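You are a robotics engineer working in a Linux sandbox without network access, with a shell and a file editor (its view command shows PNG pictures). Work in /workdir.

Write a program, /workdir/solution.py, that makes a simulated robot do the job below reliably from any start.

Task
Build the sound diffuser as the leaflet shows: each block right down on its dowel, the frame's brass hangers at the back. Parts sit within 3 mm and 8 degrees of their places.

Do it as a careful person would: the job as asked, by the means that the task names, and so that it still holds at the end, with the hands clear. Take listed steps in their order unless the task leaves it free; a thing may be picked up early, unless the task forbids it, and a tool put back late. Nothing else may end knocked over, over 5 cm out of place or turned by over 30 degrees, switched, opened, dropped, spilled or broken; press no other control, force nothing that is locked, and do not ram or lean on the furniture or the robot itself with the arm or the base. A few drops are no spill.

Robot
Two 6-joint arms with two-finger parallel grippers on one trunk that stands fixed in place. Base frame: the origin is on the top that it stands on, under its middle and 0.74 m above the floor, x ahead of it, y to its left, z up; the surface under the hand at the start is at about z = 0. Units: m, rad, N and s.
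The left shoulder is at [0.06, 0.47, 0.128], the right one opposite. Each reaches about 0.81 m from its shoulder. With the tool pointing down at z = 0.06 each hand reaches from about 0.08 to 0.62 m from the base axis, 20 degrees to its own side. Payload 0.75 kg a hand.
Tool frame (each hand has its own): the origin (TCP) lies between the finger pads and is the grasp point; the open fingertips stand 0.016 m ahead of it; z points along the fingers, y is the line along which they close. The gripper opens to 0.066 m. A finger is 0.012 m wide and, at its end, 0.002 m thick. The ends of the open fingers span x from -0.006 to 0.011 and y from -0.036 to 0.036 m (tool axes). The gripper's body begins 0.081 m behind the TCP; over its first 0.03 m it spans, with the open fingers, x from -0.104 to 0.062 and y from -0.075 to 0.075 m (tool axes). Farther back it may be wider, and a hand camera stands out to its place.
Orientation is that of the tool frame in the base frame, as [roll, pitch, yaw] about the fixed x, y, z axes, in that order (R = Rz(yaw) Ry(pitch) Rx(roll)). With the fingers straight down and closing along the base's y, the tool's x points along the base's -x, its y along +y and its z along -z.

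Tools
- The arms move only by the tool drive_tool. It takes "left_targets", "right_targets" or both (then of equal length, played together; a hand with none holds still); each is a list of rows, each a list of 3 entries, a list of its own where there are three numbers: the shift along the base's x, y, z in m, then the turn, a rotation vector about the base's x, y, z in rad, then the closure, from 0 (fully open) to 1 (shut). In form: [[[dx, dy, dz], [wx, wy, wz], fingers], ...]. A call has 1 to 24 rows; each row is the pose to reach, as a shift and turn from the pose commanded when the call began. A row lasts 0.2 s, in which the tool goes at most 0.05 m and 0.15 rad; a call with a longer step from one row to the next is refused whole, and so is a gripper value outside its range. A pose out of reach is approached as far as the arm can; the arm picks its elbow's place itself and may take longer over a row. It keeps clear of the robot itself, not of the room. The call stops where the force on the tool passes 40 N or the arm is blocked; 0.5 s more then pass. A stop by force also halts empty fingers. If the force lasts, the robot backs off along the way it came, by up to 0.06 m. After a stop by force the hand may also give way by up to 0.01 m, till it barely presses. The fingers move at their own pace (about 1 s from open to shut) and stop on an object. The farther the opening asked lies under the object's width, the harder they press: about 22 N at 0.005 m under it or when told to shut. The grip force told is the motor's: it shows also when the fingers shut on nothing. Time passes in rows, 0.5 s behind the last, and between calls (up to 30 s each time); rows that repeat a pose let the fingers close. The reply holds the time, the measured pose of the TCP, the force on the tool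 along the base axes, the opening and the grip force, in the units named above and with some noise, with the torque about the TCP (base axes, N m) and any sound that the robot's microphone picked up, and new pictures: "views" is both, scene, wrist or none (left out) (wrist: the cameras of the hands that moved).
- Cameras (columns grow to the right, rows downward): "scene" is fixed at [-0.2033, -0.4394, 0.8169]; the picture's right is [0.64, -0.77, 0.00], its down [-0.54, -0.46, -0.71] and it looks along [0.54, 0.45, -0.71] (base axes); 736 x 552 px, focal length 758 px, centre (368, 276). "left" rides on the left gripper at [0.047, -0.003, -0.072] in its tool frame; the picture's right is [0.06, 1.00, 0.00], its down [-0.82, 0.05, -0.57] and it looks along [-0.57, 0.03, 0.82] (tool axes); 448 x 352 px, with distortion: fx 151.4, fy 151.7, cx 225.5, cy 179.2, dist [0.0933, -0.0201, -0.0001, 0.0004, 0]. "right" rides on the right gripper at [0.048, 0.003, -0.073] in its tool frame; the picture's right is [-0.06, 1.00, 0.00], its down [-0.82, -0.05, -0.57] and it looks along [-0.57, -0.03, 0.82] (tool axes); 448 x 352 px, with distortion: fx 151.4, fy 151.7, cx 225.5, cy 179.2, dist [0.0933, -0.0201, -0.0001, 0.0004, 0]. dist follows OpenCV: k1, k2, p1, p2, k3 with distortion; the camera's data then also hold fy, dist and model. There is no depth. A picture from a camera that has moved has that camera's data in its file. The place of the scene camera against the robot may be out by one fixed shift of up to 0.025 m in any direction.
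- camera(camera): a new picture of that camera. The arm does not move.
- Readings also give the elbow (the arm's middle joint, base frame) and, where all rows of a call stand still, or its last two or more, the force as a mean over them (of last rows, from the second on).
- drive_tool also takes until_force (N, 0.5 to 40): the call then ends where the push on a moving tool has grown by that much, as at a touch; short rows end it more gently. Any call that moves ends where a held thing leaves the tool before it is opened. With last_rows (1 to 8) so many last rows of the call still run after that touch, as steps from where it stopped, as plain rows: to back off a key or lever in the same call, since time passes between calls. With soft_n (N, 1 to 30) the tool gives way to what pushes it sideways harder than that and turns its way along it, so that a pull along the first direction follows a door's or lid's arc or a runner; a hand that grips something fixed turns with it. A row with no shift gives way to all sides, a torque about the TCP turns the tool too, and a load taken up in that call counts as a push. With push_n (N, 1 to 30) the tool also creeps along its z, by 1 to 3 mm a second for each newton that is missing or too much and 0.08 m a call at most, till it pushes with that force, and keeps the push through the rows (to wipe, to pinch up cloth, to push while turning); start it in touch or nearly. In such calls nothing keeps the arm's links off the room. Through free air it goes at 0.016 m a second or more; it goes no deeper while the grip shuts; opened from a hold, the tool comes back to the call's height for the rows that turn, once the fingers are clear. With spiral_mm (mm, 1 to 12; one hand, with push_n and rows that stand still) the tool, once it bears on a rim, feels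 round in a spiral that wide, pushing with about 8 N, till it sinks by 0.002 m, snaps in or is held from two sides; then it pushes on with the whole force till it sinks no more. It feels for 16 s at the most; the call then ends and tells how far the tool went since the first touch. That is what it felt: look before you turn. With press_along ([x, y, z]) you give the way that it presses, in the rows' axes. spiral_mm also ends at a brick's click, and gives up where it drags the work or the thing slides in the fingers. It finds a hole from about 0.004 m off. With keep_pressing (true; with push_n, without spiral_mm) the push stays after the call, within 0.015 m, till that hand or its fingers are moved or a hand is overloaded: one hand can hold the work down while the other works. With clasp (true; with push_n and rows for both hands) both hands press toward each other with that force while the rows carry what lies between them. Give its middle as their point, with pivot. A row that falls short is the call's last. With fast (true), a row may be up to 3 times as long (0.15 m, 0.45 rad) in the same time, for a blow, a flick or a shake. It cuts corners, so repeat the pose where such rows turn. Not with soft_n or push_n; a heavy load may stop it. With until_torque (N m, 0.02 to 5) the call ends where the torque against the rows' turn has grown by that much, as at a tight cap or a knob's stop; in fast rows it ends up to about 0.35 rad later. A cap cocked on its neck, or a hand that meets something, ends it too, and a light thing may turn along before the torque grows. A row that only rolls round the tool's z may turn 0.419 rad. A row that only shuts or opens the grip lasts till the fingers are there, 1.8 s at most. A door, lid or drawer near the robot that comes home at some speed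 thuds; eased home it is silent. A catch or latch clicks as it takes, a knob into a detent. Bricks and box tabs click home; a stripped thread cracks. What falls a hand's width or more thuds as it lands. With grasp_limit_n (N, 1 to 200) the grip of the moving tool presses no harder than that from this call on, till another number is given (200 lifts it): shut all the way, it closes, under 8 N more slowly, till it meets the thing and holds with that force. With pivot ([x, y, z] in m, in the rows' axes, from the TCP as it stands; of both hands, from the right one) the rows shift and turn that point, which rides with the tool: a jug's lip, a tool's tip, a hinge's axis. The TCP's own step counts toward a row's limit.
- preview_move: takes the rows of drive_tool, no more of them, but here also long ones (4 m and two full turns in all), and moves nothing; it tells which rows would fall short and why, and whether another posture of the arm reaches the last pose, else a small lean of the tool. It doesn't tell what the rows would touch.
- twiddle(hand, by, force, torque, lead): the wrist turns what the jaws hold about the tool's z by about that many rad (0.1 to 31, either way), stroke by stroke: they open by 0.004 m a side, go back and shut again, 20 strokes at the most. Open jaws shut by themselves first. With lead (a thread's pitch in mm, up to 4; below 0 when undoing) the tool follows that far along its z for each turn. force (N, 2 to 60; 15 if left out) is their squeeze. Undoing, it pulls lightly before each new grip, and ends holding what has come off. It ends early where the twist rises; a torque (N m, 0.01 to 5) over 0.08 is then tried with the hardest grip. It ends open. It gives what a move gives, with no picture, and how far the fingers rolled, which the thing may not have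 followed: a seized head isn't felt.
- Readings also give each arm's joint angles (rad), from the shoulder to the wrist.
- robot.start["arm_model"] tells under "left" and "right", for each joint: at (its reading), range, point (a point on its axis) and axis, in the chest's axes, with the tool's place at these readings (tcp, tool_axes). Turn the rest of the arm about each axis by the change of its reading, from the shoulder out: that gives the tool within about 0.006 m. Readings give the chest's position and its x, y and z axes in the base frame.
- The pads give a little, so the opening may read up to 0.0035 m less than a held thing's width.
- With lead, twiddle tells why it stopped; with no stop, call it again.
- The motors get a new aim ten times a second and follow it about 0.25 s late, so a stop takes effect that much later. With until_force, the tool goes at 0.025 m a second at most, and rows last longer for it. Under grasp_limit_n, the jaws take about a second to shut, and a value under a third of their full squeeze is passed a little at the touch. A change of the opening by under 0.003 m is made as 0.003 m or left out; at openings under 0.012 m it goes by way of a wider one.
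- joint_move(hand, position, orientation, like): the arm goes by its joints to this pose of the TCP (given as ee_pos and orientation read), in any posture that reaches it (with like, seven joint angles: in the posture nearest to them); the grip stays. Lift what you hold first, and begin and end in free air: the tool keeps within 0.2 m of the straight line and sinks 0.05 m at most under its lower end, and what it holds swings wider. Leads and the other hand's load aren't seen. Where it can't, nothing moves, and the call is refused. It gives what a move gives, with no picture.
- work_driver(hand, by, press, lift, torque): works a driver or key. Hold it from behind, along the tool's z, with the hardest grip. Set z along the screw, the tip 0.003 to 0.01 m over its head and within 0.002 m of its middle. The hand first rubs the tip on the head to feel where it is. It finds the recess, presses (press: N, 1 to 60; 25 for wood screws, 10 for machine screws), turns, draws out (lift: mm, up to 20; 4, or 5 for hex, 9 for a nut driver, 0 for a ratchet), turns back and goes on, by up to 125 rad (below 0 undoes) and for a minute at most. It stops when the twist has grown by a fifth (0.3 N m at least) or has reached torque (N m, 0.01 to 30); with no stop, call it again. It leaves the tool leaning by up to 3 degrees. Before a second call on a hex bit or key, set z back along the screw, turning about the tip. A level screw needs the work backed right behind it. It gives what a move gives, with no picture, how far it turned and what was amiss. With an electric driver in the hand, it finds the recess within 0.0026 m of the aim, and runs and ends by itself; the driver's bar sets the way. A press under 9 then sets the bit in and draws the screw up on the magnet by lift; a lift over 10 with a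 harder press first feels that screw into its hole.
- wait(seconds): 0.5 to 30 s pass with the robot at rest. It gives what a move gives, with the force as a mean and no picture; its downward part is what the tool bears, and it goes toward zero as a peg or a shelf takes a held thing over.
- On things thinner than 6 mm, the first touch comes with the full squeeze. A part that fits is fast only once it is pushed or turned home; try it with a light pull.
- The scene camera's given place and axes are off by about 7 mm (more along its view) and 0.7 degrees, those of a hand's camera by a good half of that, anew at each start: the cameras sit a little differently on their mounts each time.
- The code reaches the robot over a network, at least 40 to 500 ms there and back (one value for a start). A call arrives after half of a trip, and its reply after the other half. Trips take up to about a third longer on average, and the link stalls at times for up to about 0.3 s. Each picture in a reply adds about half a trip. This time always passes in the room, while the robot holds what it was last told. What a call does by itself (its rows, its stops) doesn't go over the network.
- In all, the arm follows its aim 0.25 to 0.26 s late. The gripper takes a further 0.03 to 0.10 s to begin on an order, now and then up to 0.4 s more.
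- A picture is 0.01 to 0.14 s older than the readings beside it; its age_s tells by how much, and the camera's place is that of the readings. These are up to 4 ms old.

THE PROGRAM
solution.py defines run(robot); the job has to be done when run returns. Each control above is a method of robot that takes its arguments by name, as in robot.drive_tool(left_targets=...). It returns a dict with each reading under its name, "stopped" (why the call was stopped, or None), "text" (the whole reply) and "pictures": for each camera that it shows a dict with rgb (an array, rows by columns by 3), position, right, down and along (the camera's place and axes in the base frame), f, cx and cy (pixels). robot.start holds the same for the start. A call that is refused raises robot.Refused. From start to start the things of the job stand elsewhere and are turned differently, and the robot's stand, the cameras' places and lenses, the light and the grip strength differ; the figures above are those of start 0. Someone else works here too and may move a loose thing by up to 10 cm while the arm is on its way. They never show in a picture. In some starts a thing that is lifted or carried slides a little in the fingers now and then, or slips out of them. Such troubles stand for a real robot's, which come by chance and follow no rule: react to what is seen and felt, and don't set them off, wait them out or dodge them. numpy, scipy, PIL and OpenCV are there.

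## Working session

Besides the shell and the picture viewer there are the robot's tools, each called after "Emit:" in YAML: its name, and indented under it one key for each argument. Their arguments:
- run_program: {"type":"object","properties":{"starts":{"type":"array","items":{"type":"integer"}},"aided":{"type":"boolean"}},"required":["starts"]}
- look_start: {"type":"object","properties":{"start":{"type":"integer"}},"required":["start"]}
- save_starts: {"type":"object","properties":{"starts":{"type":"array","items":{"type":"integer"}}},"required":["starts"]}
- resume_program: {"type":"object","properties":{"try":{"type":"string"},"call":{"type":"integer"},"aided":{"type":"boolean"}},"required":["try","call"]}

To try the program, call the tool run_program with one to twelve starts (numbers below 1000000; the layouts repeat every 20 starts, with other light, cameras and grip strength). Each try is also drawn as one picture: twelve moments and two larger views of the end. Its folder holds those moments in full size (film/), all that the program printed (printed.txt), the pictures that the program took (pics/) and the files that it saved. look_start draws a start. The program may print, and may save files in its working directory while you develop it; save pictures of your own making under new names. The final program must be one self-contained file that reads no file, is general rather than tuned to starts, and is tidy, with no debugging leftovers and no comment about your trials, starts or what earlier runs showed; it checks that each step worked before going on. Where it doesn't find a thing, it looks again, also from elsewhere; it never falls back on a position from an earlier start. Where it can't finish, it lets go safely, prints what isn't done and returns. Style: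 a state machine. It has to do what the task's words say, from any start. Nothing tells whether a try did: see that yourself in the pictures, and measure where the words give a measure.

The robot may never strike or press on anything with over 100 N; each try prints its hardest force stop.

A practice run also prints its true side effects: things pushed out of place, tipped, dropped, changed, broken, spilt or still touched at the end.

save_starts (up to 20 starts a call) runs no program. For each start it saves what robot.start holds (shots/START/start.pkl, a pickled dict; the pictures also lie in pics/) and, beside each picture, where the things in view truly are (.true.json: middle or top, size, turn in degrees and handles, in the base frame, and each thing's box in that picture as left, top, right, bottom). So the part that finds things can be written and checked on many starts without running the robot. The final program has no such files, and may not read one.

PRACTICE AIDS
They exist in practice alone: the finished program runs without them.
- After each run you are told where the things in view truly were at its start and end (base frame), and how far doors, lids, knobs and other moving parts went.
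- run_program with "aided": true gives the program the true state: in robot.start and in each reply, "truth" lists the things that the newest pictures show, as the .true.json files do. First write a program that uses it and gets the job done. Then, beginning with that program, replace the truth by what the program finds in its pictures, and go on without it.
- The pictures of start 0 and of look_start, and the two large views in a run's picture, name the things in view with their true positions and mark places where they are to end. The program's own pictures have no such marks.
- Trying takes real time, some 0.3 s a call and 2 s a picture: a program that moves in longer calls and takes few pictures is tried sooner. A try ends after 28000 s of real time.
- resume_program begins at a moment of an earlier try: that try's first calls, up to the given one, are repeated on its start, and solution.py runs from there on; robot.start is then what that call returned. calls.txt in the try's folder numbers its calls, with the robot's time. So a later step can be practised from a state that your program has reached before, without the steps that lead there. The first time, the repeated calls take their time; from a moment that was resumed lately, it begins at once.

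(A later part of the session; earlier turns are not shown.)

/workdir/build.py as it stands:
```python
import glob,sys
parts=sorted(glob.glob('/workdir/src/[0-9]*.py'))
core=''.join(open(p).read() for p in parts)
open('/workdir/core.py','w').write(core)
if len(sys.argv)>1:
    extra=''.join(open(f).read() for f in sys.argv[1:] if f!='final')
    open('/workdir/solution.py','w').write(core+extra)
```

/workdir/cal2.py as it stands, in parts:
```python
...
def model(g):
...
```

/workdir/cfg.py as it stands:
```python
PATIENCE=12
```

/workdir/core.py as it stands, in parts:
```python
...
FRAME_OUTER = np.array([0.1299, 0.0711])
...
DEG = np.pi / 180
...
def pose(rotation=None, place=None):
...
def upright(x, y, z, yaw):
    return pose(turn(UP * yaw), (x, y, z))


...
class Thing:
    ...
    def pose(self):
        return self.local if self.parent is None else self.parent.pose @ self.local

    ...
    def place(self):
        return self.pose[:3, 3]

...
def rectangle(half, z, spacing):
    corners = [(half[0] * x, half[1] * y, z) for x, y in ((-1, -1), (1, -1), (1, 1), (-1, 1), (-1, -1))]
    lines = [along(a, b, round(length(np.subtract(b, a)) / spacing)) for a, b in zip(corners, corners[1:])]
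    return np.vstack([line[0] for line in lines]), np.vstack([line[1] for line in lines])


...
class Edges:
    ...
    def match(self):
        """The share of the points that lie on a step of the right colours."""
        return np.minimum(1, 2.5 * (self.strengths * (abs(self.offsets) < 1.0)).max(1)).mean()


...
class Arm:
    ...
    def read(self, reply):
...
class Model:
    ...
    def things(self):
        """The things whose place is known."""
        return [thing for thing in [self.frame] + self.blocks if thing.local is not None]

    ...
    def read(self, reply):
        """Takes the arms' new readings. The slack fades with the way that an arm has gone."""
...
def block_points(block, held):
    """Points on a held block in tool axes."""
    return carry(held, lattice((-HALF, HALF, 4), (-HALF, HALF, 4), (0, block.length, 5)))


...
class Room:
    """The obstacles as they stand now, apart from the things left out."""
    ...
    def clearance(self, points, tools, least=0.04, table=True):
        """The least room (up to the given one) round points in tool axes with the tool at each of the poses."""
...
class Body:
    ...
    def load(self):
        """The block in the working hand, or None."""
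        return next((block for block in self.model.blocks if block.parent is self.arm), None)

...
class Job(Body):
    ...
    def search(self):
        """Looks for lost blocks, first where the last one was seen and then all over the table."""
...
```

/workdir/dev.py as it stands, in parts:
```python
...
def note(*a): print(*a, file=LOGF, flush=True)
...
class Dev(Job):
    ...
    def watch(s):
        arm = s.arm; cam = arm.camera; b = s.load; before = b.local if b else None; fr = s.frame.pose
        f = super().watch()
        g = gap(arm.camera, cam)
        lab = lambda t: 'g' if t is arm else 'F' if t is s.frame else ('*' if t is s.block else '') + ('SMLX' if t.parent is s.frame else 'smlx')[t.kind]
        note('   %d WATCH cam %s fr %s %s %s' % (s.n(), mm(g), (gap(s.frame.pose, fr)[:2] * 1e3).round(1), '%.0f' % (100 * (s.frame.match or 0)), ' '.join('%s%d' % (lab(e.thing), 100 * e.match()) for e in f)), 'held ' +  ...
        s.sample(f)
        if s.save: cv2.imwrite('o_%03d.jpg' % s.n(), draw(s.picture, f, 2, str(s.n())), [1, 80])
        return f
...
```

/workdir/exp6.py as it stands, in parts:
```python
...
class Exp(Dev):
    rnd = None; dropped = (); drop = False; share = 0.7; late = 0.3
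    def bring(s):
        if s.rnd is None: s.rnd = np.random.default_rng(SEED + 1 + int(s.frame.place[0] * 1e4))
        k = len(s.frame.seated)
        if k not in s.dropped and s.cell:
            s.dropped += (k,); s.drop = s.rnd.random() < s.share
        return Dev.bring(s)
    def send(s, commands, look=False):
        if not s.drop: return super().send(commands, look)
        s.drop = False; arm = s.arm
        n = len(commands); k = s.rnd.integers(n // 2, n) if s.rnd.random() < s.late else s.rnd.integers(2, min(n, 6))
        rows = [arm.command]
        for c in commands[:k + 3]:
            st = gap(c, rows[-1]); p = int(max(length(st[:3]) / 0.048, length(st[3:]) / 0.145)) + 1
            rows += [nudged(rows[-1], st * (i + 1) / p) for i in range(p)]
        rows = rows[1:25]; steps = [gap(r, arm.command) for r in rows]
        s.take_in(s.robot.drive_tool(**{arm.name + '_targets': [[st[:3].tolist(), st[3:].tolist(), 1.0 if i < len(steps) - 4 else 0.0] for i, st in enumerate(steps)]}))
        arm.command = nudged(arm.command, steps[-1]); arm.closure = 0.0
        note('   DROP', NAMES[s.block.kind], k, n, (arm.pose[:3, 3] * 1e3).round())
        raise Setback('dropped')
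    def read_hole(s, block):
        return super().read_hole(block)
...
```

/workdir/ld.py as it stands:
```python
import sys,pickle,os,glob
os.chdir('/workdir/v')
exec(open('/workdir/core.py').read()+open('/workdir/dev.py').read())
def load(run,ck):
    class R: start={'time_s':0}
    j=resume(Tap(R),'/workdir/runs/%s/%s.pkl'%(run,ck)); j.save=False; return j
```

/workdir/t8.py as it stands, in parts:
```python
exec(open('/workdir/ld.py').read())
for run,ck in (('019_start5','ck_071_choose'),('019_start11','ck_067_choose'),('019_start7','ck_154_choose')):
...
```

View /workdir/runs/020_start27/film.png

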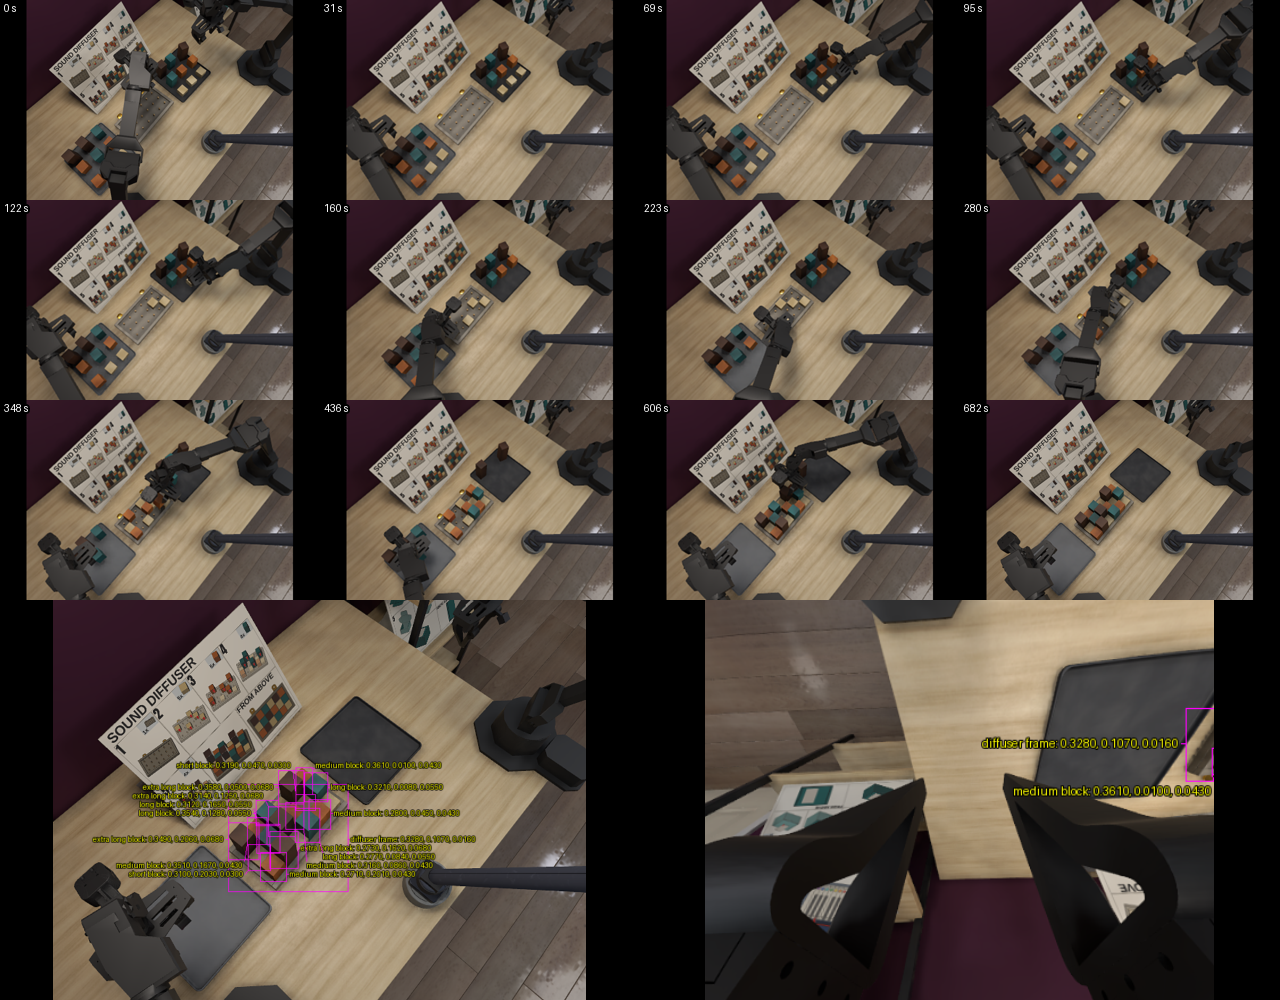

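```bash
cd /workdir; cat > mv.py <<'EOF'
import pickle,sys,glob,numpy as np
for d in sys.argv[1:]:
    calls=pickle.load(open(d+'/calls.pkl','rb')); known=[]; out=[]
    for n,c in enumerate(calls):
        r=c if n==0 else c[2]
        for t in r.get('truth') or []:
            p=np.array(t['centre'])
            if min(np.linalg.norm(p-np.array(r[a+'_ee_pos'])) for a in ('left','right'))<.075 and 'frame' not in t['name']: known.append((t['name'],p)); continue
            same=[q for nm,q in known if nm==t['name']]
            dm=min([np.linalg.norm(p-q) for q in same] or [9])
            if dm>.006 and n>0: out.append('c%d %s %s d%.0f'%(n,t['name'][:5],(p*1e3).round(),dm*1e3))
            if dm>.002: known.append((t['name'],p))
    print(d[5:],[o for o in out if not ('short' in o and ' 19.]' in o and int(o.split()[0][1:])<30)])
EOF
python3 mv.py runs/014* runs/019* runs/020* | cut -c1-400; python3 - <<'EOF'
import re,glob
for f in sorted(glob.glob('/workdir/runs/019*/log.txt')+glob.glob('/workdir/runs/020*/log.txt')):
    L=open(f).read().split('\n'); o=[]; first=False
    for l in L:
        if l.startswith('== bring'): first=True
        if l.startswith('== choose'): first=False
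        m=re.search(r'(\d+) WATCH.*held \[(.*)\|(.*)\]',l)
        if m and first:
            a=[float(x) for x in (m.group(2)+' '+m.group(3)).split()]
            if max(map(abs,a[:3]))>2.5 or max(map(abs,a[3:]))>2.5: o.append((m.group(1),a))
    print(f[14:25],o)
EOF
```

```text
014_start1 ['c93 mediu [237. 404.  32.] d37']
014_start3 ['c53 short [322.  58.  30.] d168', 'c123 mediu [324. 453.  32.] d9']
014_start6 []
019_start11 []
019_start2 []
019_start5 []
019_start7 []
019_start8 []
019_start9 []
020_start12 []
020_start13 []
020_start15 []
020_start16 []
020_start17 ['c128 short [314.  52.  30.] d88']
020_start25 []
020_start27 ['c127 short [275. 123.  30.] d87', 'c146 mediu [ 307. -164.   32.] d22']
020_start31 ['c115 short [292.  56.  30.] d55']
019_start11 [('137', [0.6, 0.9, 3.9, -0.8, -0.6, 0.4]), ('168', [1.6, 0.1, 4.7, -0.1, 0.2, 0.1])]
019_start2/ []
019_start5/ []
019_start7/ []
019_start8/ [('240', [2.8, -0.3, -1.1, 0.2, 2.0, -0.3])]
019_start9/ []
020_start12 [('27', [1.4, 0.0, -0.8, -0.1, 2.9, 0.1])]
020_start13 []
020_start15 [('125', [1.2, -0.0, 3.7, -0.1, 0.6, -0.3]), ('222', [0.5, -0.1, 4.2, 0.0, -0.3, -0.2]), ('239', [0.8, 0.4, 3.4, -0.4, 0.1, -0.3])]
020_start16 [('24', [1.6, 0.4, 5.7, -0.2, 0.5, 0.3]), ('63', [0.5, 0.3, 4.0, -0.4, -0.8, 0.1]), ('193', [0.6, -0.3, 2.7, 0.3, -0.3, -0.2])]
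020_start17 [('114', [1.3, 0.2, 4.8, -0.2, -0.2, -0.1]), ('193', [1.3, -0.2, 2.8, 0.3, 0.6, -0.4]), ('245', [1.0, -0.4, 3.2, 0.3, -0.0, 0.1]), ('282', [0.7, 0.4, 5.1, -0.2, -0.3, 0.3])]
020_start25 []
020_start27 [('133', [0.9, -0.3, 4.4, 0.4, -0.3, 0.0]), ('247', [2.6, 0.2, -1.0, -0.2, 1.8, -0.2]), ('264', [2.6, 0.3, -1.0, -0.1, 1.9, 0.3])]
020_start31 []
```

```bash
cd /workdir; cat > exp7.py <<'EOF'

# shifts the belief of where things are
class Exp(Dev):
    rnd = None; done = ()
    def shift(s, things, turn_=20):
        for _ in range(200):
            a = s.rnd.uniform(0, 2 * np.pi); d = s.rnd.uniform(.02, .1) * np.array([np.cos(a), np.sin(a), 0]); w = s.rnd.uniform(-1, 1) * turn_ * DEG
            c = np.mean([t.place for t in things], 0) * (1, 1, 0)
            T = pose(None, c + d) @ upright(0, 0, 0, w) @ pose(None, -c)
            others = Room(s.model, *things, *(s.frame.seated.values() if things[0] is s.frame else []))
            if all(others.clearance(rectangle(FRAME_OUTER, .02, .01)[0] if t is s.frame else block_points(t, pose()), [T @ t.pose], table=False) > .01 for t in things): break
        else: return
        for t in things: t.local = T @ t.local
        note('   DROP shift', type(things[0]).__name__, len(things), (d * 1e3).round(), round(w / DEG))
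    def event(s, where):
        if s.rnd is None: s.rnd = np.random.default_rng(SEED + 1 + int(s.frame.place[0] * 1e4))
        k = len(s.frame.seated), where
        if k in s.done: return False
        s.done += (k,); return s.rnd.random() < .22
    def approach(s):
        if s.event('a'): s.shift([s.block], 45)
        elif s.event('t') and s.rnd.random() < .4: s.shift([b for b in s.model.loose if (b.place[1] - s.frame.place[1]) * s.arm.side > 0] or [s.block], 10)
        return Dev.approach(s)
    def bring(s):
        if s.event('b'): s.shift([s.frame], 12)
        return Dev.bring(s)
JOB = Exp
SEED = 0
EOF
python3 build.py dev.py exp7.py cfg.py
```

```text
(no output)
```

Emit:
run_program:
  starts: [18,19,20,23]
  aided: true

```text
start 18: the program ran to its end; ended at 834 s after 376 calls; force stops 0; side effects: none; picture: runs/021_start18/film.png
truly, at the start (base frame, m): diffuser frame middle [0.329, 0.104, 0.016], turned -83.0 degrees; extra long block middle [0.402, 0.461, 0.057], turned -89.0 degrees; extra long block middle [0.394, -0.1, 0.057], turned -96.0 degrees; extra long block middle [0.401, 0.392, 0.057], turned -87.0 degrees; long block middle [0.395, -0.169, 0.044], turned -96.0 degrees; long block middle [0.399, 0.32, 0.044], turned -95.0 degrees; extra long block middle [0.393, -0.238, 0.057], turned -93.0 degrees; medium block middle [0.331, 0.46, 0.032], turned -93.0 degrees; long block middle [0.325, -0.098, 0.044], turned -93.0 degrees; long block middle [0.33, 0.389, 0.044], turned -96.0 degrees; medium block middle [0.322, -0.17, 0.032], turned -96.0 degrees; medium block middle [0.341, 0.308, 0.032], turned -21.0 degrees; medium block middle [0.322, -0.239, 0.032], turned -88.0 degrees; medium block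 middle [0.258, 0.458, 0.032], turned -94.0 degrees; short block middle [0.255, -0.097, 0.019], turned -92.0 degrees; short block middle [0.259, 0.39, 0.019], turned -86.0 degrees
truly, at the end (base frame, m): diffuser frame middle [0.329, 0.104, 0.016], turned -83.0 degrees; extra long block middle [0.27, 0.156, 0.068], turned -83.0 degrees; extra long block middle [0.313, 0.122, 0.068], turned -83.0 degrees; extra long block middle [0.343, 0.205, 0.068], turned -173.0 degrees; long block middle [0.279, 0.079, 0.055], turned 7.0 degrees; long block middle [0.353, 0.127, 0.055], turned -83.0 degrees; extra long block middle [0.362, 0.049, 0.068], turned 7.0 degrees; medium block middle [0.348, 0.166, 0.043], turned -173.0 degrees; long block middle [0.328, 0.006, 0.055], turned -82.0 degrees; long block middle [0.309, 0.161, 0.055], turned -83.0 degrees; medium block middle [0.367, 0.01, 0.043], turned 8.0 degrees; medium block middle [0.318, 0.083, 0.043], turned -83.0 degrees; medium block middle [0.285, 0.039, 0.043], turned 8.0 degrees; medium block middle [0.265, 0.195, 0.043], turned -83.0 degrees; short block middle [0.274, 0.117, 0.03], turned 7.0 degrees; short block middle [0.303, 0.2, 0.03], turned -173.0 degrees
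Setback: the block is not where it was
Setback: the block is not where it was
Setback: the block is not where it was
Setback: the block is not where it was
Setback: the block is not where it was
Setback: the block is not where it was
Setback: the block is not where it was
Setback: the frame is not where it was
Setback: the frame is not where it was
Setback: the block is not where it was
Setback: the block is not where it was
The diffuser is built.
seated 18 calls 376

start 19: the program ran to its end; ended at 1037 s after 386 calls; force stops 0; side effects: none; picture: runs/021_start19/film.png
truly, at the start (base frame, m): diffuser frame middle [0.302, 0.108, 0.016], turned -90.0 degrees; extra long block middle [0.394, 0.464, 0.057], turned -88.0 degrees; extra long block middle [0.4, -0.104, 0.057], turned -96.0 degrees; extra long block middle [0.395, 0.395, 0.057], turned -86.0 degrees; long block middle [0.401, -0.174, 0.044], turned -96.0 degrees; long block middle [0.395, 0.324, 0.044], turned -93.0 degrees; extra long block middle [0.399, -0.242, 0.057], turned -93.0 degrees; medium block middle [0.323, 0.461, 0.032], turned -92.0 degrees; long block middle [0.331, -0.102, 0.044], turned -94.0 degrees; long block middle [0.324, 0.39, 0.044], turned -94.0 degrees; medium block middle [0.328, -0.174, 0.032], turned -96.0 degrees; medium block middle [0.327, 0.321, 0.032], turned -85.0 degrees; medium block middle [0.328, -0.243, 0.032], turned -88.0 degrees; medium block middle [0.25, 0.458, 0.032], turned -93.0 degrees; short block middle [0.262, -0.101, 0.019], turned -92.0 degrees; short block middle [0.253, 0.39, 0.019], turned -85.0 degrees
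truly, at the end (base frame, m): diffuser frame middle [0.302, 0.108, 0.016], turned -90.0 degrees; extra long block middle [0.328, 0.206, 0.068], turned -90.0 degrees; extra long block middle [0.289, 0.128, 0.068], turned -89.0 degrees; extra long block middle [0.25, 0.167, 0.068], turned -91.0 degrees; long block middle [0.25, 0.089, 0.055], turned 1.0 degrees; long block middle [0.328, 0.128, 0.055], turned -90.0 degrees; extra long block middle [0.329, 0.049, 0.068], turned 1.0 degrees; medium block middle [0.328, 0.167, 0.043], turned 180.0 degrees; long block middle [0.29, 0.01, 0.055], turned -90.0 degrees; long block middle [0.289, 0.167, 0.055], turned -90.0 degrees; medium block middle [0.329, 0.01, 0.043], turned 0.0 degrees; medium block middle [0.29, 0.088, 0.043], turned -180.0 degrees; medium block middle [0.251, 0.049, 0.043], turned 1.0 degrees; medium block middle [0.249, 0.206, 0.043], turned -90.0 degrees; short block middle [0.328, 0.089, 0.03], turned 0.0 degrees; short block middle [0.288, 0.206, 0.03], turned -179.0 degrees
Setback: the block is not where it was
Setback: the block is not where it was
Setback: the frame is not where it was
Setback: the block is not where it was
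Setback: the block is not where it was
Setback: the block is not where it was
Setback: the frame is not where it was
Setback: the block is not where it was
Setback: the block is not where it was
Setback: the block is not where it was
Setback: the right arm was stopped: stopped in row 4 (right hand): the held thing left the tool; the commanded pose is now the measured one
The diffuser is built.
seated 18 calls 386

start 20: the program ran to its end; ended at 922 s after 371 calls; force stops 0; side effects: none; picture: runs/021_start20/film.png
truly, at the start (base frame, m): diffuser frame middle [0.303, 0.055, 0.016], turned -92.0 degrees; extra long block middle [0.388, 0.423, 0.057], turned -83.0 degrees; extra long block middle [0.399, -0.15, 0.057], turned -95.0 degrees; extra long block middle [0.394, 0.354, 0.057], turned -81.0 degrees; long block middle [0.402, -0.22, 0.044], turned -95.0 degrees; long block middle [0.401, 0.283, 0.044], turned -89.0 degrees; extra long block middle [0.401, -0.288, 0.057], turned -92.0 degrees; medium block middle [0.318, 0.414, 0.032], turned -87.0 degrees; long block middle [0.331, -0.149, 0.044], turned -93.0 degrees; long block middle [0.324, 0.343, 0.044], turned -90.0 degrees; medium block middle [0.329, -0.222, 0.032], turned -95.0 degrees; medium block middle [0.332, 0.275, 0.032], turned -80.0 degrees; medium block middle [0.33, -0.29, 0.032], turned -87.0 degrees; medium block middle [0.246, 0.405, 0.032], turned -88.0 degrees; short block middle [0.261, -0.15, 0.019], turned -91.0 degrees; short block middle [0.253, 0.337, 0.019], turned -80.0 degrees
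truly, at the end (base frame, m): diffuser frame middle [0.303, 0.054, 0.016], turned -92.0 degrees; extra long block middle [0.333, 0.151, 0.068], turned -92.0 degrees; extra long block middle [0.328, -0.005, 0.068], turned -92.0 degrees; extra long block middle [0.253, 0.115, 0.068], turned -92.0 degrees; long block middle [0.251, 0.037, 0.055], turned -92.0 degrees; long block middle [0.33, 0.073, 0.055], turned -92.0 degrees; extra long block middle [0.291, 0.075, 0.068], turned -2.0 degrees; medium block middle [0.332, 0.112, 0.043], turned 178.0 degrees; long block middle [0.287, -0.043, 0.055], turned -91.0 degrees; long block middle [0.292, 0.113, 0.055], turned -92.0 degrees; medium block middle [0.326, -0.045, 0.043], turned -92.0 degrees; medium block middle [0.289, 0.035, 0.043], turned -92.0 degrees; medium block middle [0.249, -0.003, 0.043], turned -2.0 degrees; medium block middle [0.254, 0.154, 0.043], turned -92.0 degrees; short block middle [0.289, -0.004, 0.03], turned -2.0 degrees; short block middle [0.293, 0.153, 0.03], turned 178.0 degrees
Setback: the frame is not where it was
Setback: the frame is not where it was
Setback: the block is not where it was
Setback: the block is not where it was
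Setback: the frame is not where it was
Setback: the block is not where it was
Setback: the block is not where it was
Setback: the frame is not where it was
Setback: the block is not where it was
Setback: the block is not where it was
Setback: the block is not where it was
Setback: the frame is not where it was
Setback: the block is not where it was
Setback: the frame is not where it was
Setback: the block is not where it was
Setback: the block is not where it was
The diffuser is built.
seated 18 calls 371

start 23: the program ran to its end; ended at 960 s after 413 calls; force stops 0; side effects: none; picture: runs/021_start23/film.png
truly, at the start (base frame, m): diffuser frame middle [0.327, 0.118, 0.016], turned -82.0 degrees; extra long block middle [0.402, 0.461, 0.057], turned -89.0 degrees; extra long block middle [0.4, -0.106, 0.057], turned -98.0 degrees; extra long block middle [0.401, 0.392, 0.057], turned -87.0 degrees; long block middle [0.399, -0.175, 0.044], turned -98.0 degrees; long block middle [0.399, 0.32, 0.044], turned -95.0 degrees; extra long block middle [0.41, -0.252, 0.057], turned 167.0 degrees; medium block middle [0.331, 0.459, 0.032], turned -93.0 degrees; long block middle [0.332, -0.101, 0.044], turned -95.0 degrees; long block middle [0.33, 0.389, 0.044], turned -96.0 degrees; medium block middle [0.326, -0.173, 0.032], turned -98.0 degrees; medium block middle [0.331, 0.319, 0.032], turned -86.0 degrees; medium block middle [0.324, -0.242, 0.032], turned -90.0 degrees; medium block middle [0.258, 0.458, 0.032], turned -94.0 degrees; short block middle [0.262, -0.098, 0.019], turned -94.0 degrees; short block middle [0.259, 0.39, 0.019], turned -86.0 degrees
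truly, at the end (base frame, m): diffuser frame middle [0.327, 0.118, 0.016], turned -82.0 degrees; extra long block middle [0.267, 0.169, 0.068], turned -81.0 degrees; extra long block middle [0.361, 0.063, 0.068], turned -81.0 degrees; extra long block middle [0.339, 0.218, 0.068], turned -171.0 degrees; long block middle [0.278, 0.091, 0.055], turned 9.0 degrees; long block middle [0.35, 0.141, 0.055], turned -82.0 degrees; extra long block middle [0.311, 0.135, 0.068], turned -81.0 degrees; medium block middle [0.316, 0.097, 0.043], turned -172.0 degrees; long block middle [0.328, 0.019, 0.055], turned -81.0 degrees; long block middle [0.305, 0.174, 0.055], turned -81.0 degrees; medium block middle [0.284, 0.052, 0.043], turned 8.0 degrees; medium block middle [0.344, 0.18, 0.043], turned -172.0 degrees; medium block middle [0.367, 0.024, 0.043], turned 9.0 degrees; medium block middle [0.261, 0.208, 0.043], turned -82.0 degrees; short block middle [0.355, 0.102, 0.03], turned -82.0 degrees; short block middle [0.3, 0.213, 0.03], turned -172.0 degrees
Setback: the block is not where it was
Setback: the frame is not where it was
Setback: the frame is not where it was
Setback: the block is not where it was
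Setback: the block is not where it was
Setback: the hand has no room at the block
Setback: the block is not where it was
Setback: the frame is not where it was
Setback: the frame is not where it was
Setback: the block is not where it was
Setback: the frame is not where it was
Setback: the block is not where it was
The diffuser is built.
seated 18 calls 413
```

```bash
cd /workdir; python3 brief.py $(ls -d runs/021*) | grep -v "DROP shift Block 1[^!]*!!approach block is not where it was n\|DROP shift Frame[^!]*!!bring frame is not where it was ok n" | cut -c1-300; grep -B8 -A14 "STOPPED" runs/021_start19/log.txt | cut -c1-200
```

```text
runs/021_start18
  c119 t285 L M [321 458 5] -> (0, 1) l15 d270 !!approach block is not where it was n 5 F 5.3 m 2
  c139 t330 L M [332 307 4] -> (1, 3) l15 d160 DROP shift Block 5 [85 25 0] -1 !!approach block is not where it was ex L [319 387 45] FOUND [319 388 45] axis [ 0 -0 1] n 8 F 6.5 m 1
  c341 t754 R X [ 384 -101 3] -> [150 0 0] l15 d270 n 8 F 11.6 m 96
  seats 18 worst [1.0, 0.8, 0.8, 0.7, 0.8, 0.9] Fmax 16.2 min* [1, 2, 4] == finish call 375 t 831 real 1127 cpu 126
runs/021_start19
  c146 t412 R M [ 325 -244 6] -> (0, 5) l15 d270 DROP shift Block 6 [-97 20 0] -6 !!approach block is not where it was ex L [ 305 -119 46] FOUND [ 329 -103 43] axis [ 0 -0 1] ex X [ 359 -129 127] FOUND [ 397 -105 55] axis [0 0 1] n 10 F 6.4 m 1
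  c282 t752 L X [392 396 3] -> (2, 1) l15 d270 DROP shift Block 1 [89 15 0] 36 !!approach block is not where it was ex X [397 398 56] FOUND [391 397 55] axis [ 0.01 -0 1 ] n 7 F 6.2 m 1
  c345 t917 R X [ 397 -106 3] -> [130 0 0] l15 d270 !!grasp right arm was stopped: stopped in row 4 (right hand) n 7 F 6.6 m 92
  c354 t946 R X [ 398 -107 3] -> [130 0 0] l15 d270 n 8 F 5.1 m 96
  seats 18 worst [1.2, 1.3, 0.7, 0.8, 1.0, 0.9] Fmax 15.3 min* [1, 1, 1] == finish call 385 t 1033 real 1386 cpu 143
runs/021_start20
  c108 t273 L M [329 277 4] -> (1, 3) l15 d160 DROP shift Block 5 [91 6 0] 6 !!approach block is not where it was n 7 F 7.0 m 2
  c129 t329 R M [ 329 -219 4] -> (0, 5) l15 d270 DROP shift Block 6 [-55 -68 0] -9 !!approach block is not where it was ex L [ 371 -234 62] FOUND [ 404 -213 42] axis [-0.03 -0.08 1 ] ex X [ 382 -158 52] FOUND [ 400 -146 56] axis [ 0 -0 1] n 10 F 6.9 m 3
  seats 18 worst [0.9, 1.0, 0.5, 0.7, 0.9, 0.8] Fmax 16.6 min* [0, 2, 2] == finish call 370 t 918 real 1266 cpu 143
runs/021_start23
  c53 t135 R S [ 263 -102 4] -> (2, 2) l30 d160 DROP shift Frame 1 [35 34 0] -11 stow n 8 F 7.8 m 88
  c63 t157 L S [267 386 3] -> (1, 0) l15 d160 !!bring frame is not where it was ok n 13 F 13.3 m 82
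  c78 t193 L S [266 316 4] -> (2, 2) l15 d195 DROP shift Block 8 [-54 16 0] -6 !!approach block is not where it was ex L [311 380 55] ex L [297 367 117] ex M [304 431 76] ex L [302 381 56] ex L [292 371 103] n 15 F 4.4 m 21
  c113 t297 R S [ 409 -400 1] -> [150 0 0] l15 d195 n 8 F 8.8 m 84
  c139 t353 L M [265 454 4] -> (2, 0) l15 d270 DROP shift Block 1 [-71 30 0] 16 !!approach hand has no room at block n 2 F 4.7 m 0
  c143 t364 L M [194 484 4] -> (2, 0) l30 d160 !!approach block is not where it was n 5 F 3.7 m 3
  c342 t788 R X [ 409 -259 4] -> [150 0 0] l15 d270 n 9 F 9.3 m 97
  c383 t887 R X [ 401 -111 3] -> [150 0 0] l15 d270 n 8 F 11.4 m 95
  seats 18 worst [0.4, 1.1, 0.5, 0.7, 1.2, 1.1] Fmax 18.4 min* [0, 1, 3] == finish call 412 t 956 real 1320 cpu 152
== approach call 345 t 917 real 1219 cpu 127
   346 t926 r at [ 396 -105  155] err [-0.8 0.2 0.1|-0.2 0.0 -0.1] F [5.  5.8 0.7] op 59.5
   346 WATCH cam [-0.0 -0.9 0.1|0.1 0.1 0.1] fr [0.2 0.7] 91 F97 X100 L65 X93 *x97 S77 g95 
      hole extra long [None, np.float32(0.97931504)] False
== grasp call 346 t 926 real 1228 cpu 127
   347 t928 r at [ 396 -103  130] err [-0.9 1.0 -0.3|0.0 0.1 0.0] F [-0.2  0.4  1.6] op 59.5
   348 t930 r at [ 397 -105  101] err [-0.0 -0.6 0.3|0.1 0.4 0.0] F [0.5 0.1 1.7] op 59.5
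   348 WATCH cam [-0.2 0.1 0.4|-0.2 0.1 0.0] fr [ 0.2 -0. ] 83 F76 X94 L62 X93 *x97 g98 
   STOPPED 350 stopped in row 4 (right hand): the held thing left the tool; the commanded pose is now the measured one
   350 t934 r at [ 398 -105  134] err [1.0 -0.1 2.8|0.0 -0.4 -0.1] F [ 0.3  1.5 -0.9] op 0.0
   SETBACK grasp the right arm was stopped: stopped in row 4 (right hand): the held thing left the tool; the commanded pose is now the measured one
== recover call 350 t 934 real 1237 cpu 128
   352 t938 r at [ 398 -106  167] err [0.5 -0.6 -2.9|-0.4 0.2 -0.1] F [ 1.4  0.9 -2.8] op 45.1 C
   353 t942 r at [236 -18 246] err [-0.0 -0.2 -3.4|0.0 0.1 0.1] F [-2.9 -6.5 -4.2] op 45.1
   353 WATCH cam [-0.0 0.0 -0.0|-0.0 -0.0 0.0] fr [ 0. -0.] 94 F90 X89 M89 L98 X97 M100 S100 L71 X100 M96 S97 L95 M98 L98 M87 S100 g89 
== search call 353 t 942 real 1247 cpu 129
   354 t946 r at [ 388 -118  241] err [1.3 -1.5 0.8|-0.1 -0.0 -0.4] F [5.7 6.6 3.6] op 45.1
   354 WATCH cam [-0.5 0.3 0.4|-0.1 -0.1 0.0] fr [ 0.4 -0.3] 92 F93 L94 X97 M85 L79 g93 
   354 WATCH cam [-0.1 0.1 0.0|-0.0 -0.0 -0.0] fr [ 0.  -0.1] 92 F93 L94 X97 M85 *x92 L79 g93 
   lost 0 frame [285.11 105.9   -0.63] -89.64842139250058 fixtures [array([535.36,  59.48, -22.5 ]), array([200., 780.,   0.]), array([ 200. , -650.2,    0. ])]
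== choose call 354 t 946 real 1252 cpu 130
   plan right extra long [ 398. -107.    3.] -> [130.   0.   0.] lean 15 tip 27.0
== approach call 354 t 946 real 1256 cpu 134
```

```bash
cd /workdir; sed -e 's/s.drop = s.rnd.random() < s.share/s.drop = s.rnd.random() < s.share * (1 if s.block.kind > 1 else .25)/; s/late = 0.3/late = 0.0/; s/s.rnd.integers(2, min(n, 6))/s.rnd.integers(2, min(n, 7))/' exp6.py > exp8.py; python3 build.py dev.py exp8.py cfg.py
```

```text
(no output)
```

Emit:
run_program:
  starts: [21,22,24,26]
  aided: true

```text
start 21: the program ran to its end; ended at 1050 s after 438 calls; force stops 0; side effects: none; picture: runs/022_start21/film.png
truly, at the start (base frame, m): diffuser frame middle [0.313, 0.093, 0.016], turned -88.0 degrees; extra long block middle [0.391, 0.449, 0.057], turned -86.0 degrees; extra long block middle [0.416, -0.098, 0.057], turned 78.0 degrees; extra long block middle [0.393, 0.38, 0.057], turned -85.0 degrees; long block middle [0.402, -0.17, 0.044], turned -95.0 degrees; long block middle [0.395, 0.308, 0.044], turned -92.0 degrees; extra long block middle [0.401, -0.238, 0.057], turned -92.0 degrees; medium block middle [0.32, 0.444, 0.032], turned -90.0 degrees; long block middle [0.331, -0.1, 0.044], turned -93.0 degrees; long block middle [0.322, 0.373, 0.044], turned -93.0 degrees; medium block middle [0.329, -0.172, 0.032], turned -95.0 degrees; medium block middle [0.327, 0.304, 0.032], turned -83.0 degrees; medium block middle [0.33, -0.24, 0.032], turned -87.0 degrees; medium block middle [0.248, 0.439, 0.032], turned -91.0 degrees; short block middle [0.261, -0.1, 0.019], turned -91.0 degrees; short block middle [0.251, 0.371, 0.019], turned -83.0 degrees
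truly, at the end (base frame, m): diffuser frame middle [0.313, 0.093, 0.016], turned -88.0 degrees; extra long block middle [0.26, 0.15, 0.068], turned 92.0 degrees; extra long block middle [0.341, 0.034, 0.068], turned 91.0 degrees; extra long block middle [0.337, 0.191, 0.068], turned -89.0 degrees; long block middle [0.303, -0.005, 0.055], turned -179.0 degrees; long block middle [0.339, 0.113, 0.055], turned -88.0 degrees; extra long block middle [0.3, 0.112, 0.068], turned 92.0 degrees; medium block middle [0.338, 0.152, 0.043], turned -178.0 degrees; long block middle [0.262, 0.072, 0.055], turned 92.0 degrees; long block middle [0.299, 0.151, 0.055], turned -88.0 degrees; medium block middle [0.342, -0.005, 0.043], turned 1.0 degrees; medium block middle [0.301, 0.072, 0.043], turned -179.0 degrees; medium block middle [0.263, 0.032, 0.043], turned 2.0 degrees; medium block middle [0.259, 0.189, 0.043], turned -88.0 degrees; short block middle [0.34, 0.074, 0.03], turned 2.0 degrees; short block middle [0.298, 0.19, 0.03], turned -179.0 degrees
Setback: dropped
Setback: dropped
Setback: dropped
Setback: dropped
Setback: dropped
Setback: dropped
Setback: dropped
Setback: dropped
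The diffuser is built.
seated 18 calls 438

start 22: the program ran to its end; ended at 1164 s after 434 calls; force stops 0; side effects: none; picture: runs/022_start22/film.png
truly, at the start (base frame, m): diffuser frame middle [0.307, 0.109, 0.016], turned -83.0 degrees; extra long block middle [0.398, 0.457, 0.057], turned -90.0 degrees; extra long block middle [0.41, -0.082, 0.057], turned -84.0 degrees; extra long block middle [0.397, 0.388, 0.057], turned -88.0 degrees; long block middle [0.401, -0.164, 0.044], turned -93.0 degrees; long block middle [0.394, 0.317, 0.044], turned -96.0 degrees; extra long block middle [0.412, -0.246, 0.057], turned -23.0 degrees; medium block middle [0.328, 0.457, 0.032], turned -94.0 degrees; long block middle [0.327, -0.096, 0.044], turned -90.0 degrees; long block middle [0.325, 0.386, 0.044], turned -97.0 degrees; medium block middle [0.328, -0.169, 0.032], turned -93.0 degrees; medium block middle [0.325, 0.317, 0.032], turned -87.0 degrees; medium block middle [0.332, -0.237, 0.032], turned -85.0 degrees; medium block middle [0.255, 0.457, 0.032], turned -95.0 degrees; short block middle [0.257, -0.099, 0.019], turned -89.0 degrees; short block middle [0.254, 0.389, 0.019], turned -87.0 degrees
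truly, at the end (base frame, m): diffuser frame middle [0.307, 0.109, 0.016], turned -83.0 degrees; extra long block middle [0.321, 0.209, 0.068], turned -173.0 degrees; extra long block middle [0.292, 0.127, 0.068], turned 98.0 degrees; extra long block middle [0.248, 0.16, 0.068], turned 97.0 degrees; long block middle [0.258, 0.083, 0.055], turned 8.0 degrees; long block middle [0.331, 0.132, 0.055], turned -83.0 degrees; extra long block middle [0.341, 0.054, 0.068], turned 7.0 degrees; medium block middle [0.297, 0.087, 0.043], turned -173.0 degrees; long block middle [0.307, 0.01, 0.055], turned -172.0 degrees; long block middle [0.287, 0.166, 0.055], turned -83.0 degrees; medium block middle [0.346, 0.015, 0.043], turned -82.0 degrees; medium block middle [0.326, 0.171, 0.043], turned -173.0 degrees; medium block middle [0.263, 0.044, 0.043], turned 8.0 degrees; medium block middle [0.243, 0.2, 0.043], turned -83.0 degrees; short block middle [0.268, 0.005, 0.03], turned 7.0 degrees; short block middle [0.282, 0.204, 0.03], turned -173.0 degrees
Setback: dropped
Setback: dropped
Setback: dropped
Setback: dropped
Setback: dropped
Setback: dropped
Setback: dropped
Setback: dropped
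The diffuser is built.
seated 18 calls 434

start 24: the program ran to its end; ended at 867 s after 399 calls; force stops 0; side effects: none; picture: runs/022_start24/film.png
truly, at the start (base frame, m): diffuser frame middle [0.316, 0.09, 0.016], turned -89.0 degrees; extra long block middle [0.386, 0.456, 0.057], turned -84.0 degrees; extra long block middle [0.399, -0.101, 0.057], turned -95.0 degrees; extra long block middle [0.391, 0.387, 0.057], turned -82.0 degrees; long block middle [0.402, -0.17, 0.044], turned -95.0 degrees; long block middle [0.396, 0.316, 0.044], turned -90.0 degrees; extra long block middle [0.401, -0.238, 0.057], turned -92.0 degrees; medium block middle [0.316, 0.449, 0.032], turned -88.0 degrees; long block middle [0.331, -0.1, 0.044], turned -93.0 degrees; long block middle [0.32, 0.378, 0.044], turned -91.0 degrees; medium block middle [0.329, -0.172, 0.032], turned -95.0 degrees; medium block middle [0.327, 0.309, 0.032], turned -81.0 degrees; medium block middle [0.33, -0.24, 0.032], turned -87.0 degrees; medium block middle [0.243, 0.441, 0.032], turned -89.0 degrees; short block middle [0.261, -0.1, 0.019], turned -91.0 degrees; short block middle [0.25, 0.373, 0.019], turned -81.0 degrees
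truly, at the end (base frame, m): diffuser frame middle [0.316, 0.09, 0.016], turned -89.0 degrees; extra long block middle [0.341, 0.188, 0.068], turned -179.0 degrees; extra long block middle [0.343, 0.031, 0.068], turned -90.0 degrees; extra long block middle [0.263, 0.148, 0.068], turned -89.0 degrees; long block middle [0.264, 0.069, 0.055], turned -89.0 degrees; long block middle [0.342, 0.11, 0.055], turned -89.0 degrees; extra long block middle [0.302, 0.109, 0.068], turned -179.0 degrees; medium block middle [0.342, 0.149, 0.043], turned -179.0 degrees; long block middle [0.304, -0.008, 0.055], turned -179.0 degrees; long block middle [0.302, 0.148, 0.055], turned -89.0 degrees; medium block middle [0.343, -0.008, 0.043], turned 1.0 degrees; medium block middle [0.303, 0.069, 0.043], turned -179.0 degrees; medium block middle [0.265, 0.03, 0.043], turned 1.0 degrees; medium block middle [0.263, 0.187, 0.043], turned -89.0 degrees; short block middle [0.342, 0.07, 0.03], turned 1.0 degrees; short block middle [0.301, 0.187, 0.03], turned -179.0 degrees
Setback: dropped
Setback: dropped
Setback: dropped
Setback: dropped
Setback: dropped
Setback: dropped
The diffuser is built.
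seated 18 calls 399

start 26: the program ran to its end; ended at 976 s after 408 calls; force stops 0; side effects: none; picture: runs/022_start26/film.png
truly, at the start (base frame, m): diffuser frame middle [0.201, 0.015, 0.016], turned -84.0 degrees; extra long block middle [0.294, 0.369, 0.057], turned 80.0 degrees; extra long block middle [0.312, -0.198, 0.057], turned 57.0 degrees; extra long block middle [0.301, 0.283, 0.057], turned -89.0 degrees; long block middle [0.302, -0.27, 0.044], turned -95.0 degrees; long block middle [0.297, 0.212, 0.044], turned -97.0 degrees; extra long block middle [0.301, -0.338, 0.057], turned -92.0 degrees; medium block middle [0.234, 0.353, 0.032], turned -95.0 degrees; long block middle [0.231, -0.199, 0.044], turned -93.0 degrees; long block middle [0.23, 0.283, 0.044], turned -98.0 degrees; medium block middle [0.229, -0.272, 0.032], turned -95.0 degrees; medium block middle [0.228, 0.213, 0.032], turned -88.0 degrees; medium block middle [0.23, -0.34, 0.032], turned -87.0 degrees; medium block middle [0.161, 0.355, 0.032], turned -96.0 degrees; short block middle [0.161, -0.2, 0.019], turned -91.0 degrees; short block middle [0.159, 0.287, 0.019], turned -88.0 degrees
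truly, at the end (base frame, m): diffuser frame middle [0.202, 0.014, 0.016], turned -84.0 degrees; extra long block middle [0.218, 0.115, 0.068], turned 6.0 degrees; extra long block middle [0.187, 0.032, 0.068], turned 96.0 degrees; extra long block middle [0.144, 0.068, 0.068], turned 97.0 degrees; long block middle [0.151, -0.01, 0.055], turned -83.0 degrees; long block middle [0.226, 0.036, 0.055], turned -84.0 degrees; extra long block middle [0.233, -0.041, 0.068], turned 6.0 degrees; medium block middle [0.191, -0.006, 0.043], turned -175.0 degrees; long block middle [0.199, -0.084, 0.055], turned -174.0 degrees; long block middle [0.182, 0.072, 0.055], turned -84.0 degrees; medium block middle [0.237, -0.08, 0.043], turned -83.0 degrees; medium block middle [0.222, 0.076, 0.043], turned -84.0 degrees; medium block middle [0.156, -0.05, 0.043], turned 6.0 degrees; medium block middle [0.139, 0.106, 0.043], turned 96.0 degrees; short block middle [0.23, -0.002, 0.03], turned 96.0 degrees; short block middle [0.148, 0.028, 0.03], turned 96.0 degrees
Setback: dropped
Setback: dropped
Setback: dropped
Setback: dropped
Setback: dropped
Setback: dropped
Setback: dropped
Setback: the left arm was stopped: stopped in row 4 (left hand): the held thing left the tool; the commanded pose is now the measured one
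The diffuser is built.
seated 18 calls 408
```

```bash
cd /workdir; python3 brief.py $(ls -d runs/022*) | sed 's/!!bring dropped//' | cut -c1-250; grep -h "hole \(long\|extra\)" runs/022*/log.txt | grep -v "None, np.float32(\(0.9\|1.0\)" | sed 's/np.float32//g' | sort | uniq | head -30
```

```text
runs/022_start21
  c16 t60 R S [ 253 -240 6] -> (2, 5) l15 d160 DROP S 5 15 [ 241 -145 151]  n 8 F 7.0 m 86
  c53 t142 R S [ 254 -100 5] -> (0, 3) l30 d160 DROP S 3 16 [262 -75 150]  n 8 F 6.5 m 86
  c178 t412 R L [ 325 -100 4] -> (1, 5) l15 d270 DROP L 4 15 [ 285 -103 221]  ex L [ 287 -172 12] FOUND [ 285 -167 23] axis [-0.27 -0.96 0.01] n 9 F 7.1 m 92
  c205 t480 L L [318 373 3] -> (1, 1) l15 d270 DROP L 3 10 [291 226 189]  n 8 F 4.8 m 91
  c253 t583 R L [ 296 -129 22] -> [130 0 0] l50 d182 n 10 F 5.0 m 96
  c266 t616 R L [130 1 -1] -> (2, 3) l30 d160 DROP L 2 10 [190 -2 229]  n 7 F 6.2 m 96
  c291 t673 R X [ 394 -240 4] -> (0, 4) l30 d270 DROP X 4 16 [ 346 -144 245]  ex X [ 126 -224 60] ex X [ 148 -285 10] FOUND [ 146 -289 18] axis [ 0.63 -0.78 0 ] n 16 F 7.3 m 84
  c330 t771 L X [387 449 3] -> (0, 0) l15 d270 DROP X 6 16 [319 372 263]  ex X [308 414 23] FOUND [308 415 22] axis [-0.77 -0.64 -0.01] n 10 F 4.1 m 84
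  c362 t854 L X [348 449 22] -> [130 0 0] l50 d507 n 9 F 5.3 m 96
  c373 t886 L X [130 -1 -0] -> (2, 1) l15 d270 DROP X 2 15 [166 99 221]  n 7 F 5.8 m 96
  c400 t953 R X [ 113 -250 17] -> [130 60 0] l50 d507 n 13 F 9.0 m 93
  seats 18 worst [1.2, 1.8, 0.8, 1.3, 1.0, 0.8] Fmax 15.8 min* [62, 70, 71] == finish call 437 t 1046 real 1656 cpu 177
runs/022_start22
  c45 t132 R S [ 258 -170 5] -> (0, 3) l22 d160 DROP S 4 17 [282 -74 175]  n 7 F 7.8 m 96
  c120 t315 L M [325 457 4] -> (1, 3) l15 d160 DROP M 2 19 [325 448 157]  n 8 F 3.8 m 92
  c174 t448 R L [325 -97 4] -> (1, 5) l22 d270 DROP L 2 15 [ 285 -101 198]  n 7 F 6.5 m 96
  c203 t517 R L [ 399 -165 4] -> (2, 3) l30 d160 DROP L 3 19 [ 329 -111 219]  n 7 F 7.4 m 98
  c244 t615 L L [392 316 4] -> (0, 2) l0 d270 DROP L 2 11 [325 261 216]  n 7 F 4.9 m 85
  c270 t684 L X [394 388 3] -> (0, 0) l15 d270 DROP X 6 9 [319 210 216]  ex X [428 196 21] FOUND [421 198 19] axis [-0.02 -1 -0 ] n 9 F 4.7 m 92
  c300 t768 R X [407 -82 3] -> (0, 4) l30 d270 DROP X 4 11 [331 -6 262]  ex X [ 388 -158 27] FOUND [ 385 -160 22] axis [ 0.09 -1 0 ] n 10 F 6.9 m 91
  c333 t858 L X [423 250 18] -> [150 -52 19] l90 d455 n 10 F 9.6 m 95
  c346 t910 L X [150 -54 19] -> [150 0 0] l50 d182 n 8 F 4.0 m 95
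  c357 t944 L X [151 -2 0] -> (2, 1) l15 d270 DROP X 6 16 [195 154 243]  ex X [105 133 19] FOUND [104 134 19] axis [-0.89 0.46 0 ] n 9 F 4.8 m 95
  c369 t984 L X [151 110 19] -> [150 0 0] l50 d614 n 10 F 4.6 m 91
  c400 t1068 R X [ 380 -108 22] -> [150 0 0] l50 d507 n 9 F 5.0 m 89
  seats 18 worst [0.9, 1.3, 0.8, 0.7, 1.2, 0.6] Fmax 15.6 min* [63, 73, 74] == finish call 433 t 1160 real 1779 cpu 188
runs/022_start24
  c15 t56 R S [ 259 -242 5] -> (2, 5) l15 d160 DROP S 3 15 [ 250 -184 140]  n 8 F 7.4 m 99
  c133 t296 R M [ 331 -174 4] -> (0, 5) l15 d270 DROP M 4 18 [ 314 -160 172]  n 8 F 8.5 m 95
  c173 t378 R L [ 334 -102 4] -> (1, 5) l15 d270 DROP L 5 10 [307 -20 177]  n 7 F 7.0 m 94
  c258 t544 L X [393 454 3] -> (0, 0) l15 d270 DROP X 4 16 [374 430 236]  n 9 F 5.4 m 81
  c289 t609 L X [397 385 3] -> (2, 1) l15 d270 DROP X 3 11 [295 258 231]  ex X [299 205 142] ex X [321 163 160] ex X [366 360 60] FOUND [381 367 57] axis [0 0 1] n 11 F 5.3 m 94
  c339 t715 R X [ 403 -242 4] -> [150 0 0] l15 d270 n 8 F 11.7 m 93
  c349 t738 L X [150 0 0] -> (1, 2) l15 d195 DROP X 5 11 [277 112 266]  ex X [182 -5 11] FOUND [184 -6 19] axis [-0 -1 0] n 11 F 7.8 m 89
  c362 t781 R X [185 47 19] -> [130 0 0] l50 d507 n 9 F 5.3 m 93
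  seats 18 worst [0.8, 1.0, 0.6, 0.8, 0.7, 1.1] Fmax 16.2 min* [69, 70, 74] == finish call 398 t 864 real 1466 cpu 147
runs/022_start26
  c153 t359 R L [ 226 -202 4] -> (1, 5) l15 d270 DROP L 2 9 [ 197 -154 196]  n 8 F 7.2 m 81
  c180 t416 R L [ 298 -273 4] -> (2, 3) l15 d160 DROP L 2 16 [ 289 -266 185]  n 7 F 6.0 m 92
  c204 t471 L L [226 281 3] -> (1, 1) l15 d270 DROP L 3 11 [196 168 205]  n 8 F 7.5 m 91
  c230 t526 L L [294 210 4] -> (0, 2) l0 d270 DROP L 2 9 [260 84 161]  n 8 F 7.5 m 84
  c257 t586 L X [291 368 3] -> (0, 0) l15 d270 DROP X 2 18 [275 354 192]  n 8 F 6.9 m 84
  c284 t648 L X [298 281 4] -> (2, 1) l15 d270 DROP X 2 28 [264 262 178]  n 7 F 6.4 m 89
  c331 t750 R X [ 309 -201 4] -> (1, 2) l22 d160 DROP X 5 12 [203 -41 279]  ex X [ 262 -125 58] ex X [225 -93 127] ex X [127 90 150] ex X [185 67 137] ex X [130 23 160] ex X [ 236 -114 81] ex X [205 67 153] ex X [237 -93 110] ex X [419 -11 58] ex X [
  c361 t862 R X [ 246 -146 6] -> [330 60 0] l40 d612 n 8 F 4.9 m 92
  c372 t891 L X [330 61 -0] -> (1, 2) l15 d195 !!grasp left arm was stopped: stopped in row 4 (left hand):  n 8 F 6.2 m 96
  seats 18 worst [1.0, 1.1, 0.5, 0.6, 1.2, 0.6] Fmax 16.3 min* [63, 70, 72] == finish call 407 t 972 real 1541 cpu 181
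      hole extra long [(0.06836951), None] True
      hole extra long [(0.090679094), None] True
      hole extra long [(0.1850191), None] True
      hole extra long [(0.29862142), None] True
      hole extra long [None, (0.8773788)] False
      hole extra long [None, (0.88970566)] False
      hole extra long [None, (1.1007506)] True
      hole extra long [None, (1.108512)] False
      hole extra long [None, None] None
      hole long [(0.7112661), None] True
```

```bash
cd /workdir; grep -n -B2 "hole long \[np" runs/022_start21/log.txt | cut -c1-160; grep -h "hole " runs/0[12]*/log.txt | sed 's/np.float32//g' | python3 -c "
import sys,re,collections
d=collections.defaultdict(list)
for l in sys.stdin:
    m=re.match(r' *hole (.*) \[(.*), (.*)\]',l)
    for k,v in ((0,m.group(2)),(1,m.group(3))):
        if v!='None': d[m.group(1),k].append(float(v.strip('()')))
for k,v in sorted(d.items()): v.sort(); print(k,len(v),[round(x,2) for x in v[:5]],[round(x,2) for x in v[-4:]])
"
```

```text
526-   189 t443 r at [ 283 -116   97] err [0.1 0.1 -1.9|-0.1 0.2 0.0] F [-2.  -5.6 -0.1] op 66.0
527-   189 WATCH cam [-1.4 1.9 0.1|-0.2 0.0 0.0] fr [0.  0.1] 0 x94 l96 x98 *l96 g90 
528:      hole long [np.float32(0.7112661), None] True
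('extra long', 0) 4 [0.07, 0.09, 0.19, 0.3] [0.07, 0.09, 0.19, 0.3]
('extra long', 1) 117 [0.88, 0.89, 0.9, 0.92, 0.92] [1.08, 1.08, 1.1, 1.11]
('long', 0) 5 [0.14, 0.15, 0.15, 0.16, 0.71] [0.15, 0.15, 0.16, 0.71]
('long', 1) 126 [0.85, 0.92, 0.92, 0.92, 0.92] [1.08, 1.09, 1.1, 1.1]
('medium', 0) 6 [0.39, 0.41, 0.53, 0.59, 0.65] [0.53, 0.59, 0.65, 0.7]
('medium', 1) 131 [0.89, 0.94, 0.94, 0.94, 0.94] [1.07, 1.07, 1.08, 1.1]
('short', 0) 7 [0.1, 0.29, 0.31, 0.42, 0.43] [0.42, 0.43, 0.44, 0.45]
('short', 1) 157 [0.84, 0.93, 0.93, 0.95, 0.95] [1.07, 1.08, 1.08, 1.1]
```

```bash
cd /workdir; cat > t9.py <<'EOF'
exec(open('/workdir/ld.py').read())
import re
tiles=[]
for f in sorted(glob.glob('/workdir/runs/0[12]*/log.txt')):
    L=open(f).read().split('\n'); calls=None
    for i,l in enumerate(L):
        m=re.match(r' *hole (.*) \[(.*), (.*)\]',l.replace('np.float32',''))
        if not m: continue
        for k in (2,3):
            if m.group(k)!='None' and .5<float(m.group(k).strip('()'))<.9:
                n=int([x for x in L[:i] if 'WATCH' in x][-1].split()[0]); im=cv2.imread(f[:-7]+'o_%03d.jpg'%n)
                t=im[130:490,270:630].copy(); cv2.putText(t,'%s %d %s %.2f'%(f[14:17],n,'hole' if k==2 else 'top',float(m.group(k).strip('()'))),(3,20),0,.6,(0,255,255),1); tiles.append(t)
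while len(tiles)%4: tiles.append(tiles[0]*0)
cv2.imwrite('/workdir/v/a.png',np.vstack([np.hstack(tiles[i:i+4]) for i in range(0,len(tiles),4)]))
EOF
python3 t9.py
```

```text
(no output)
```

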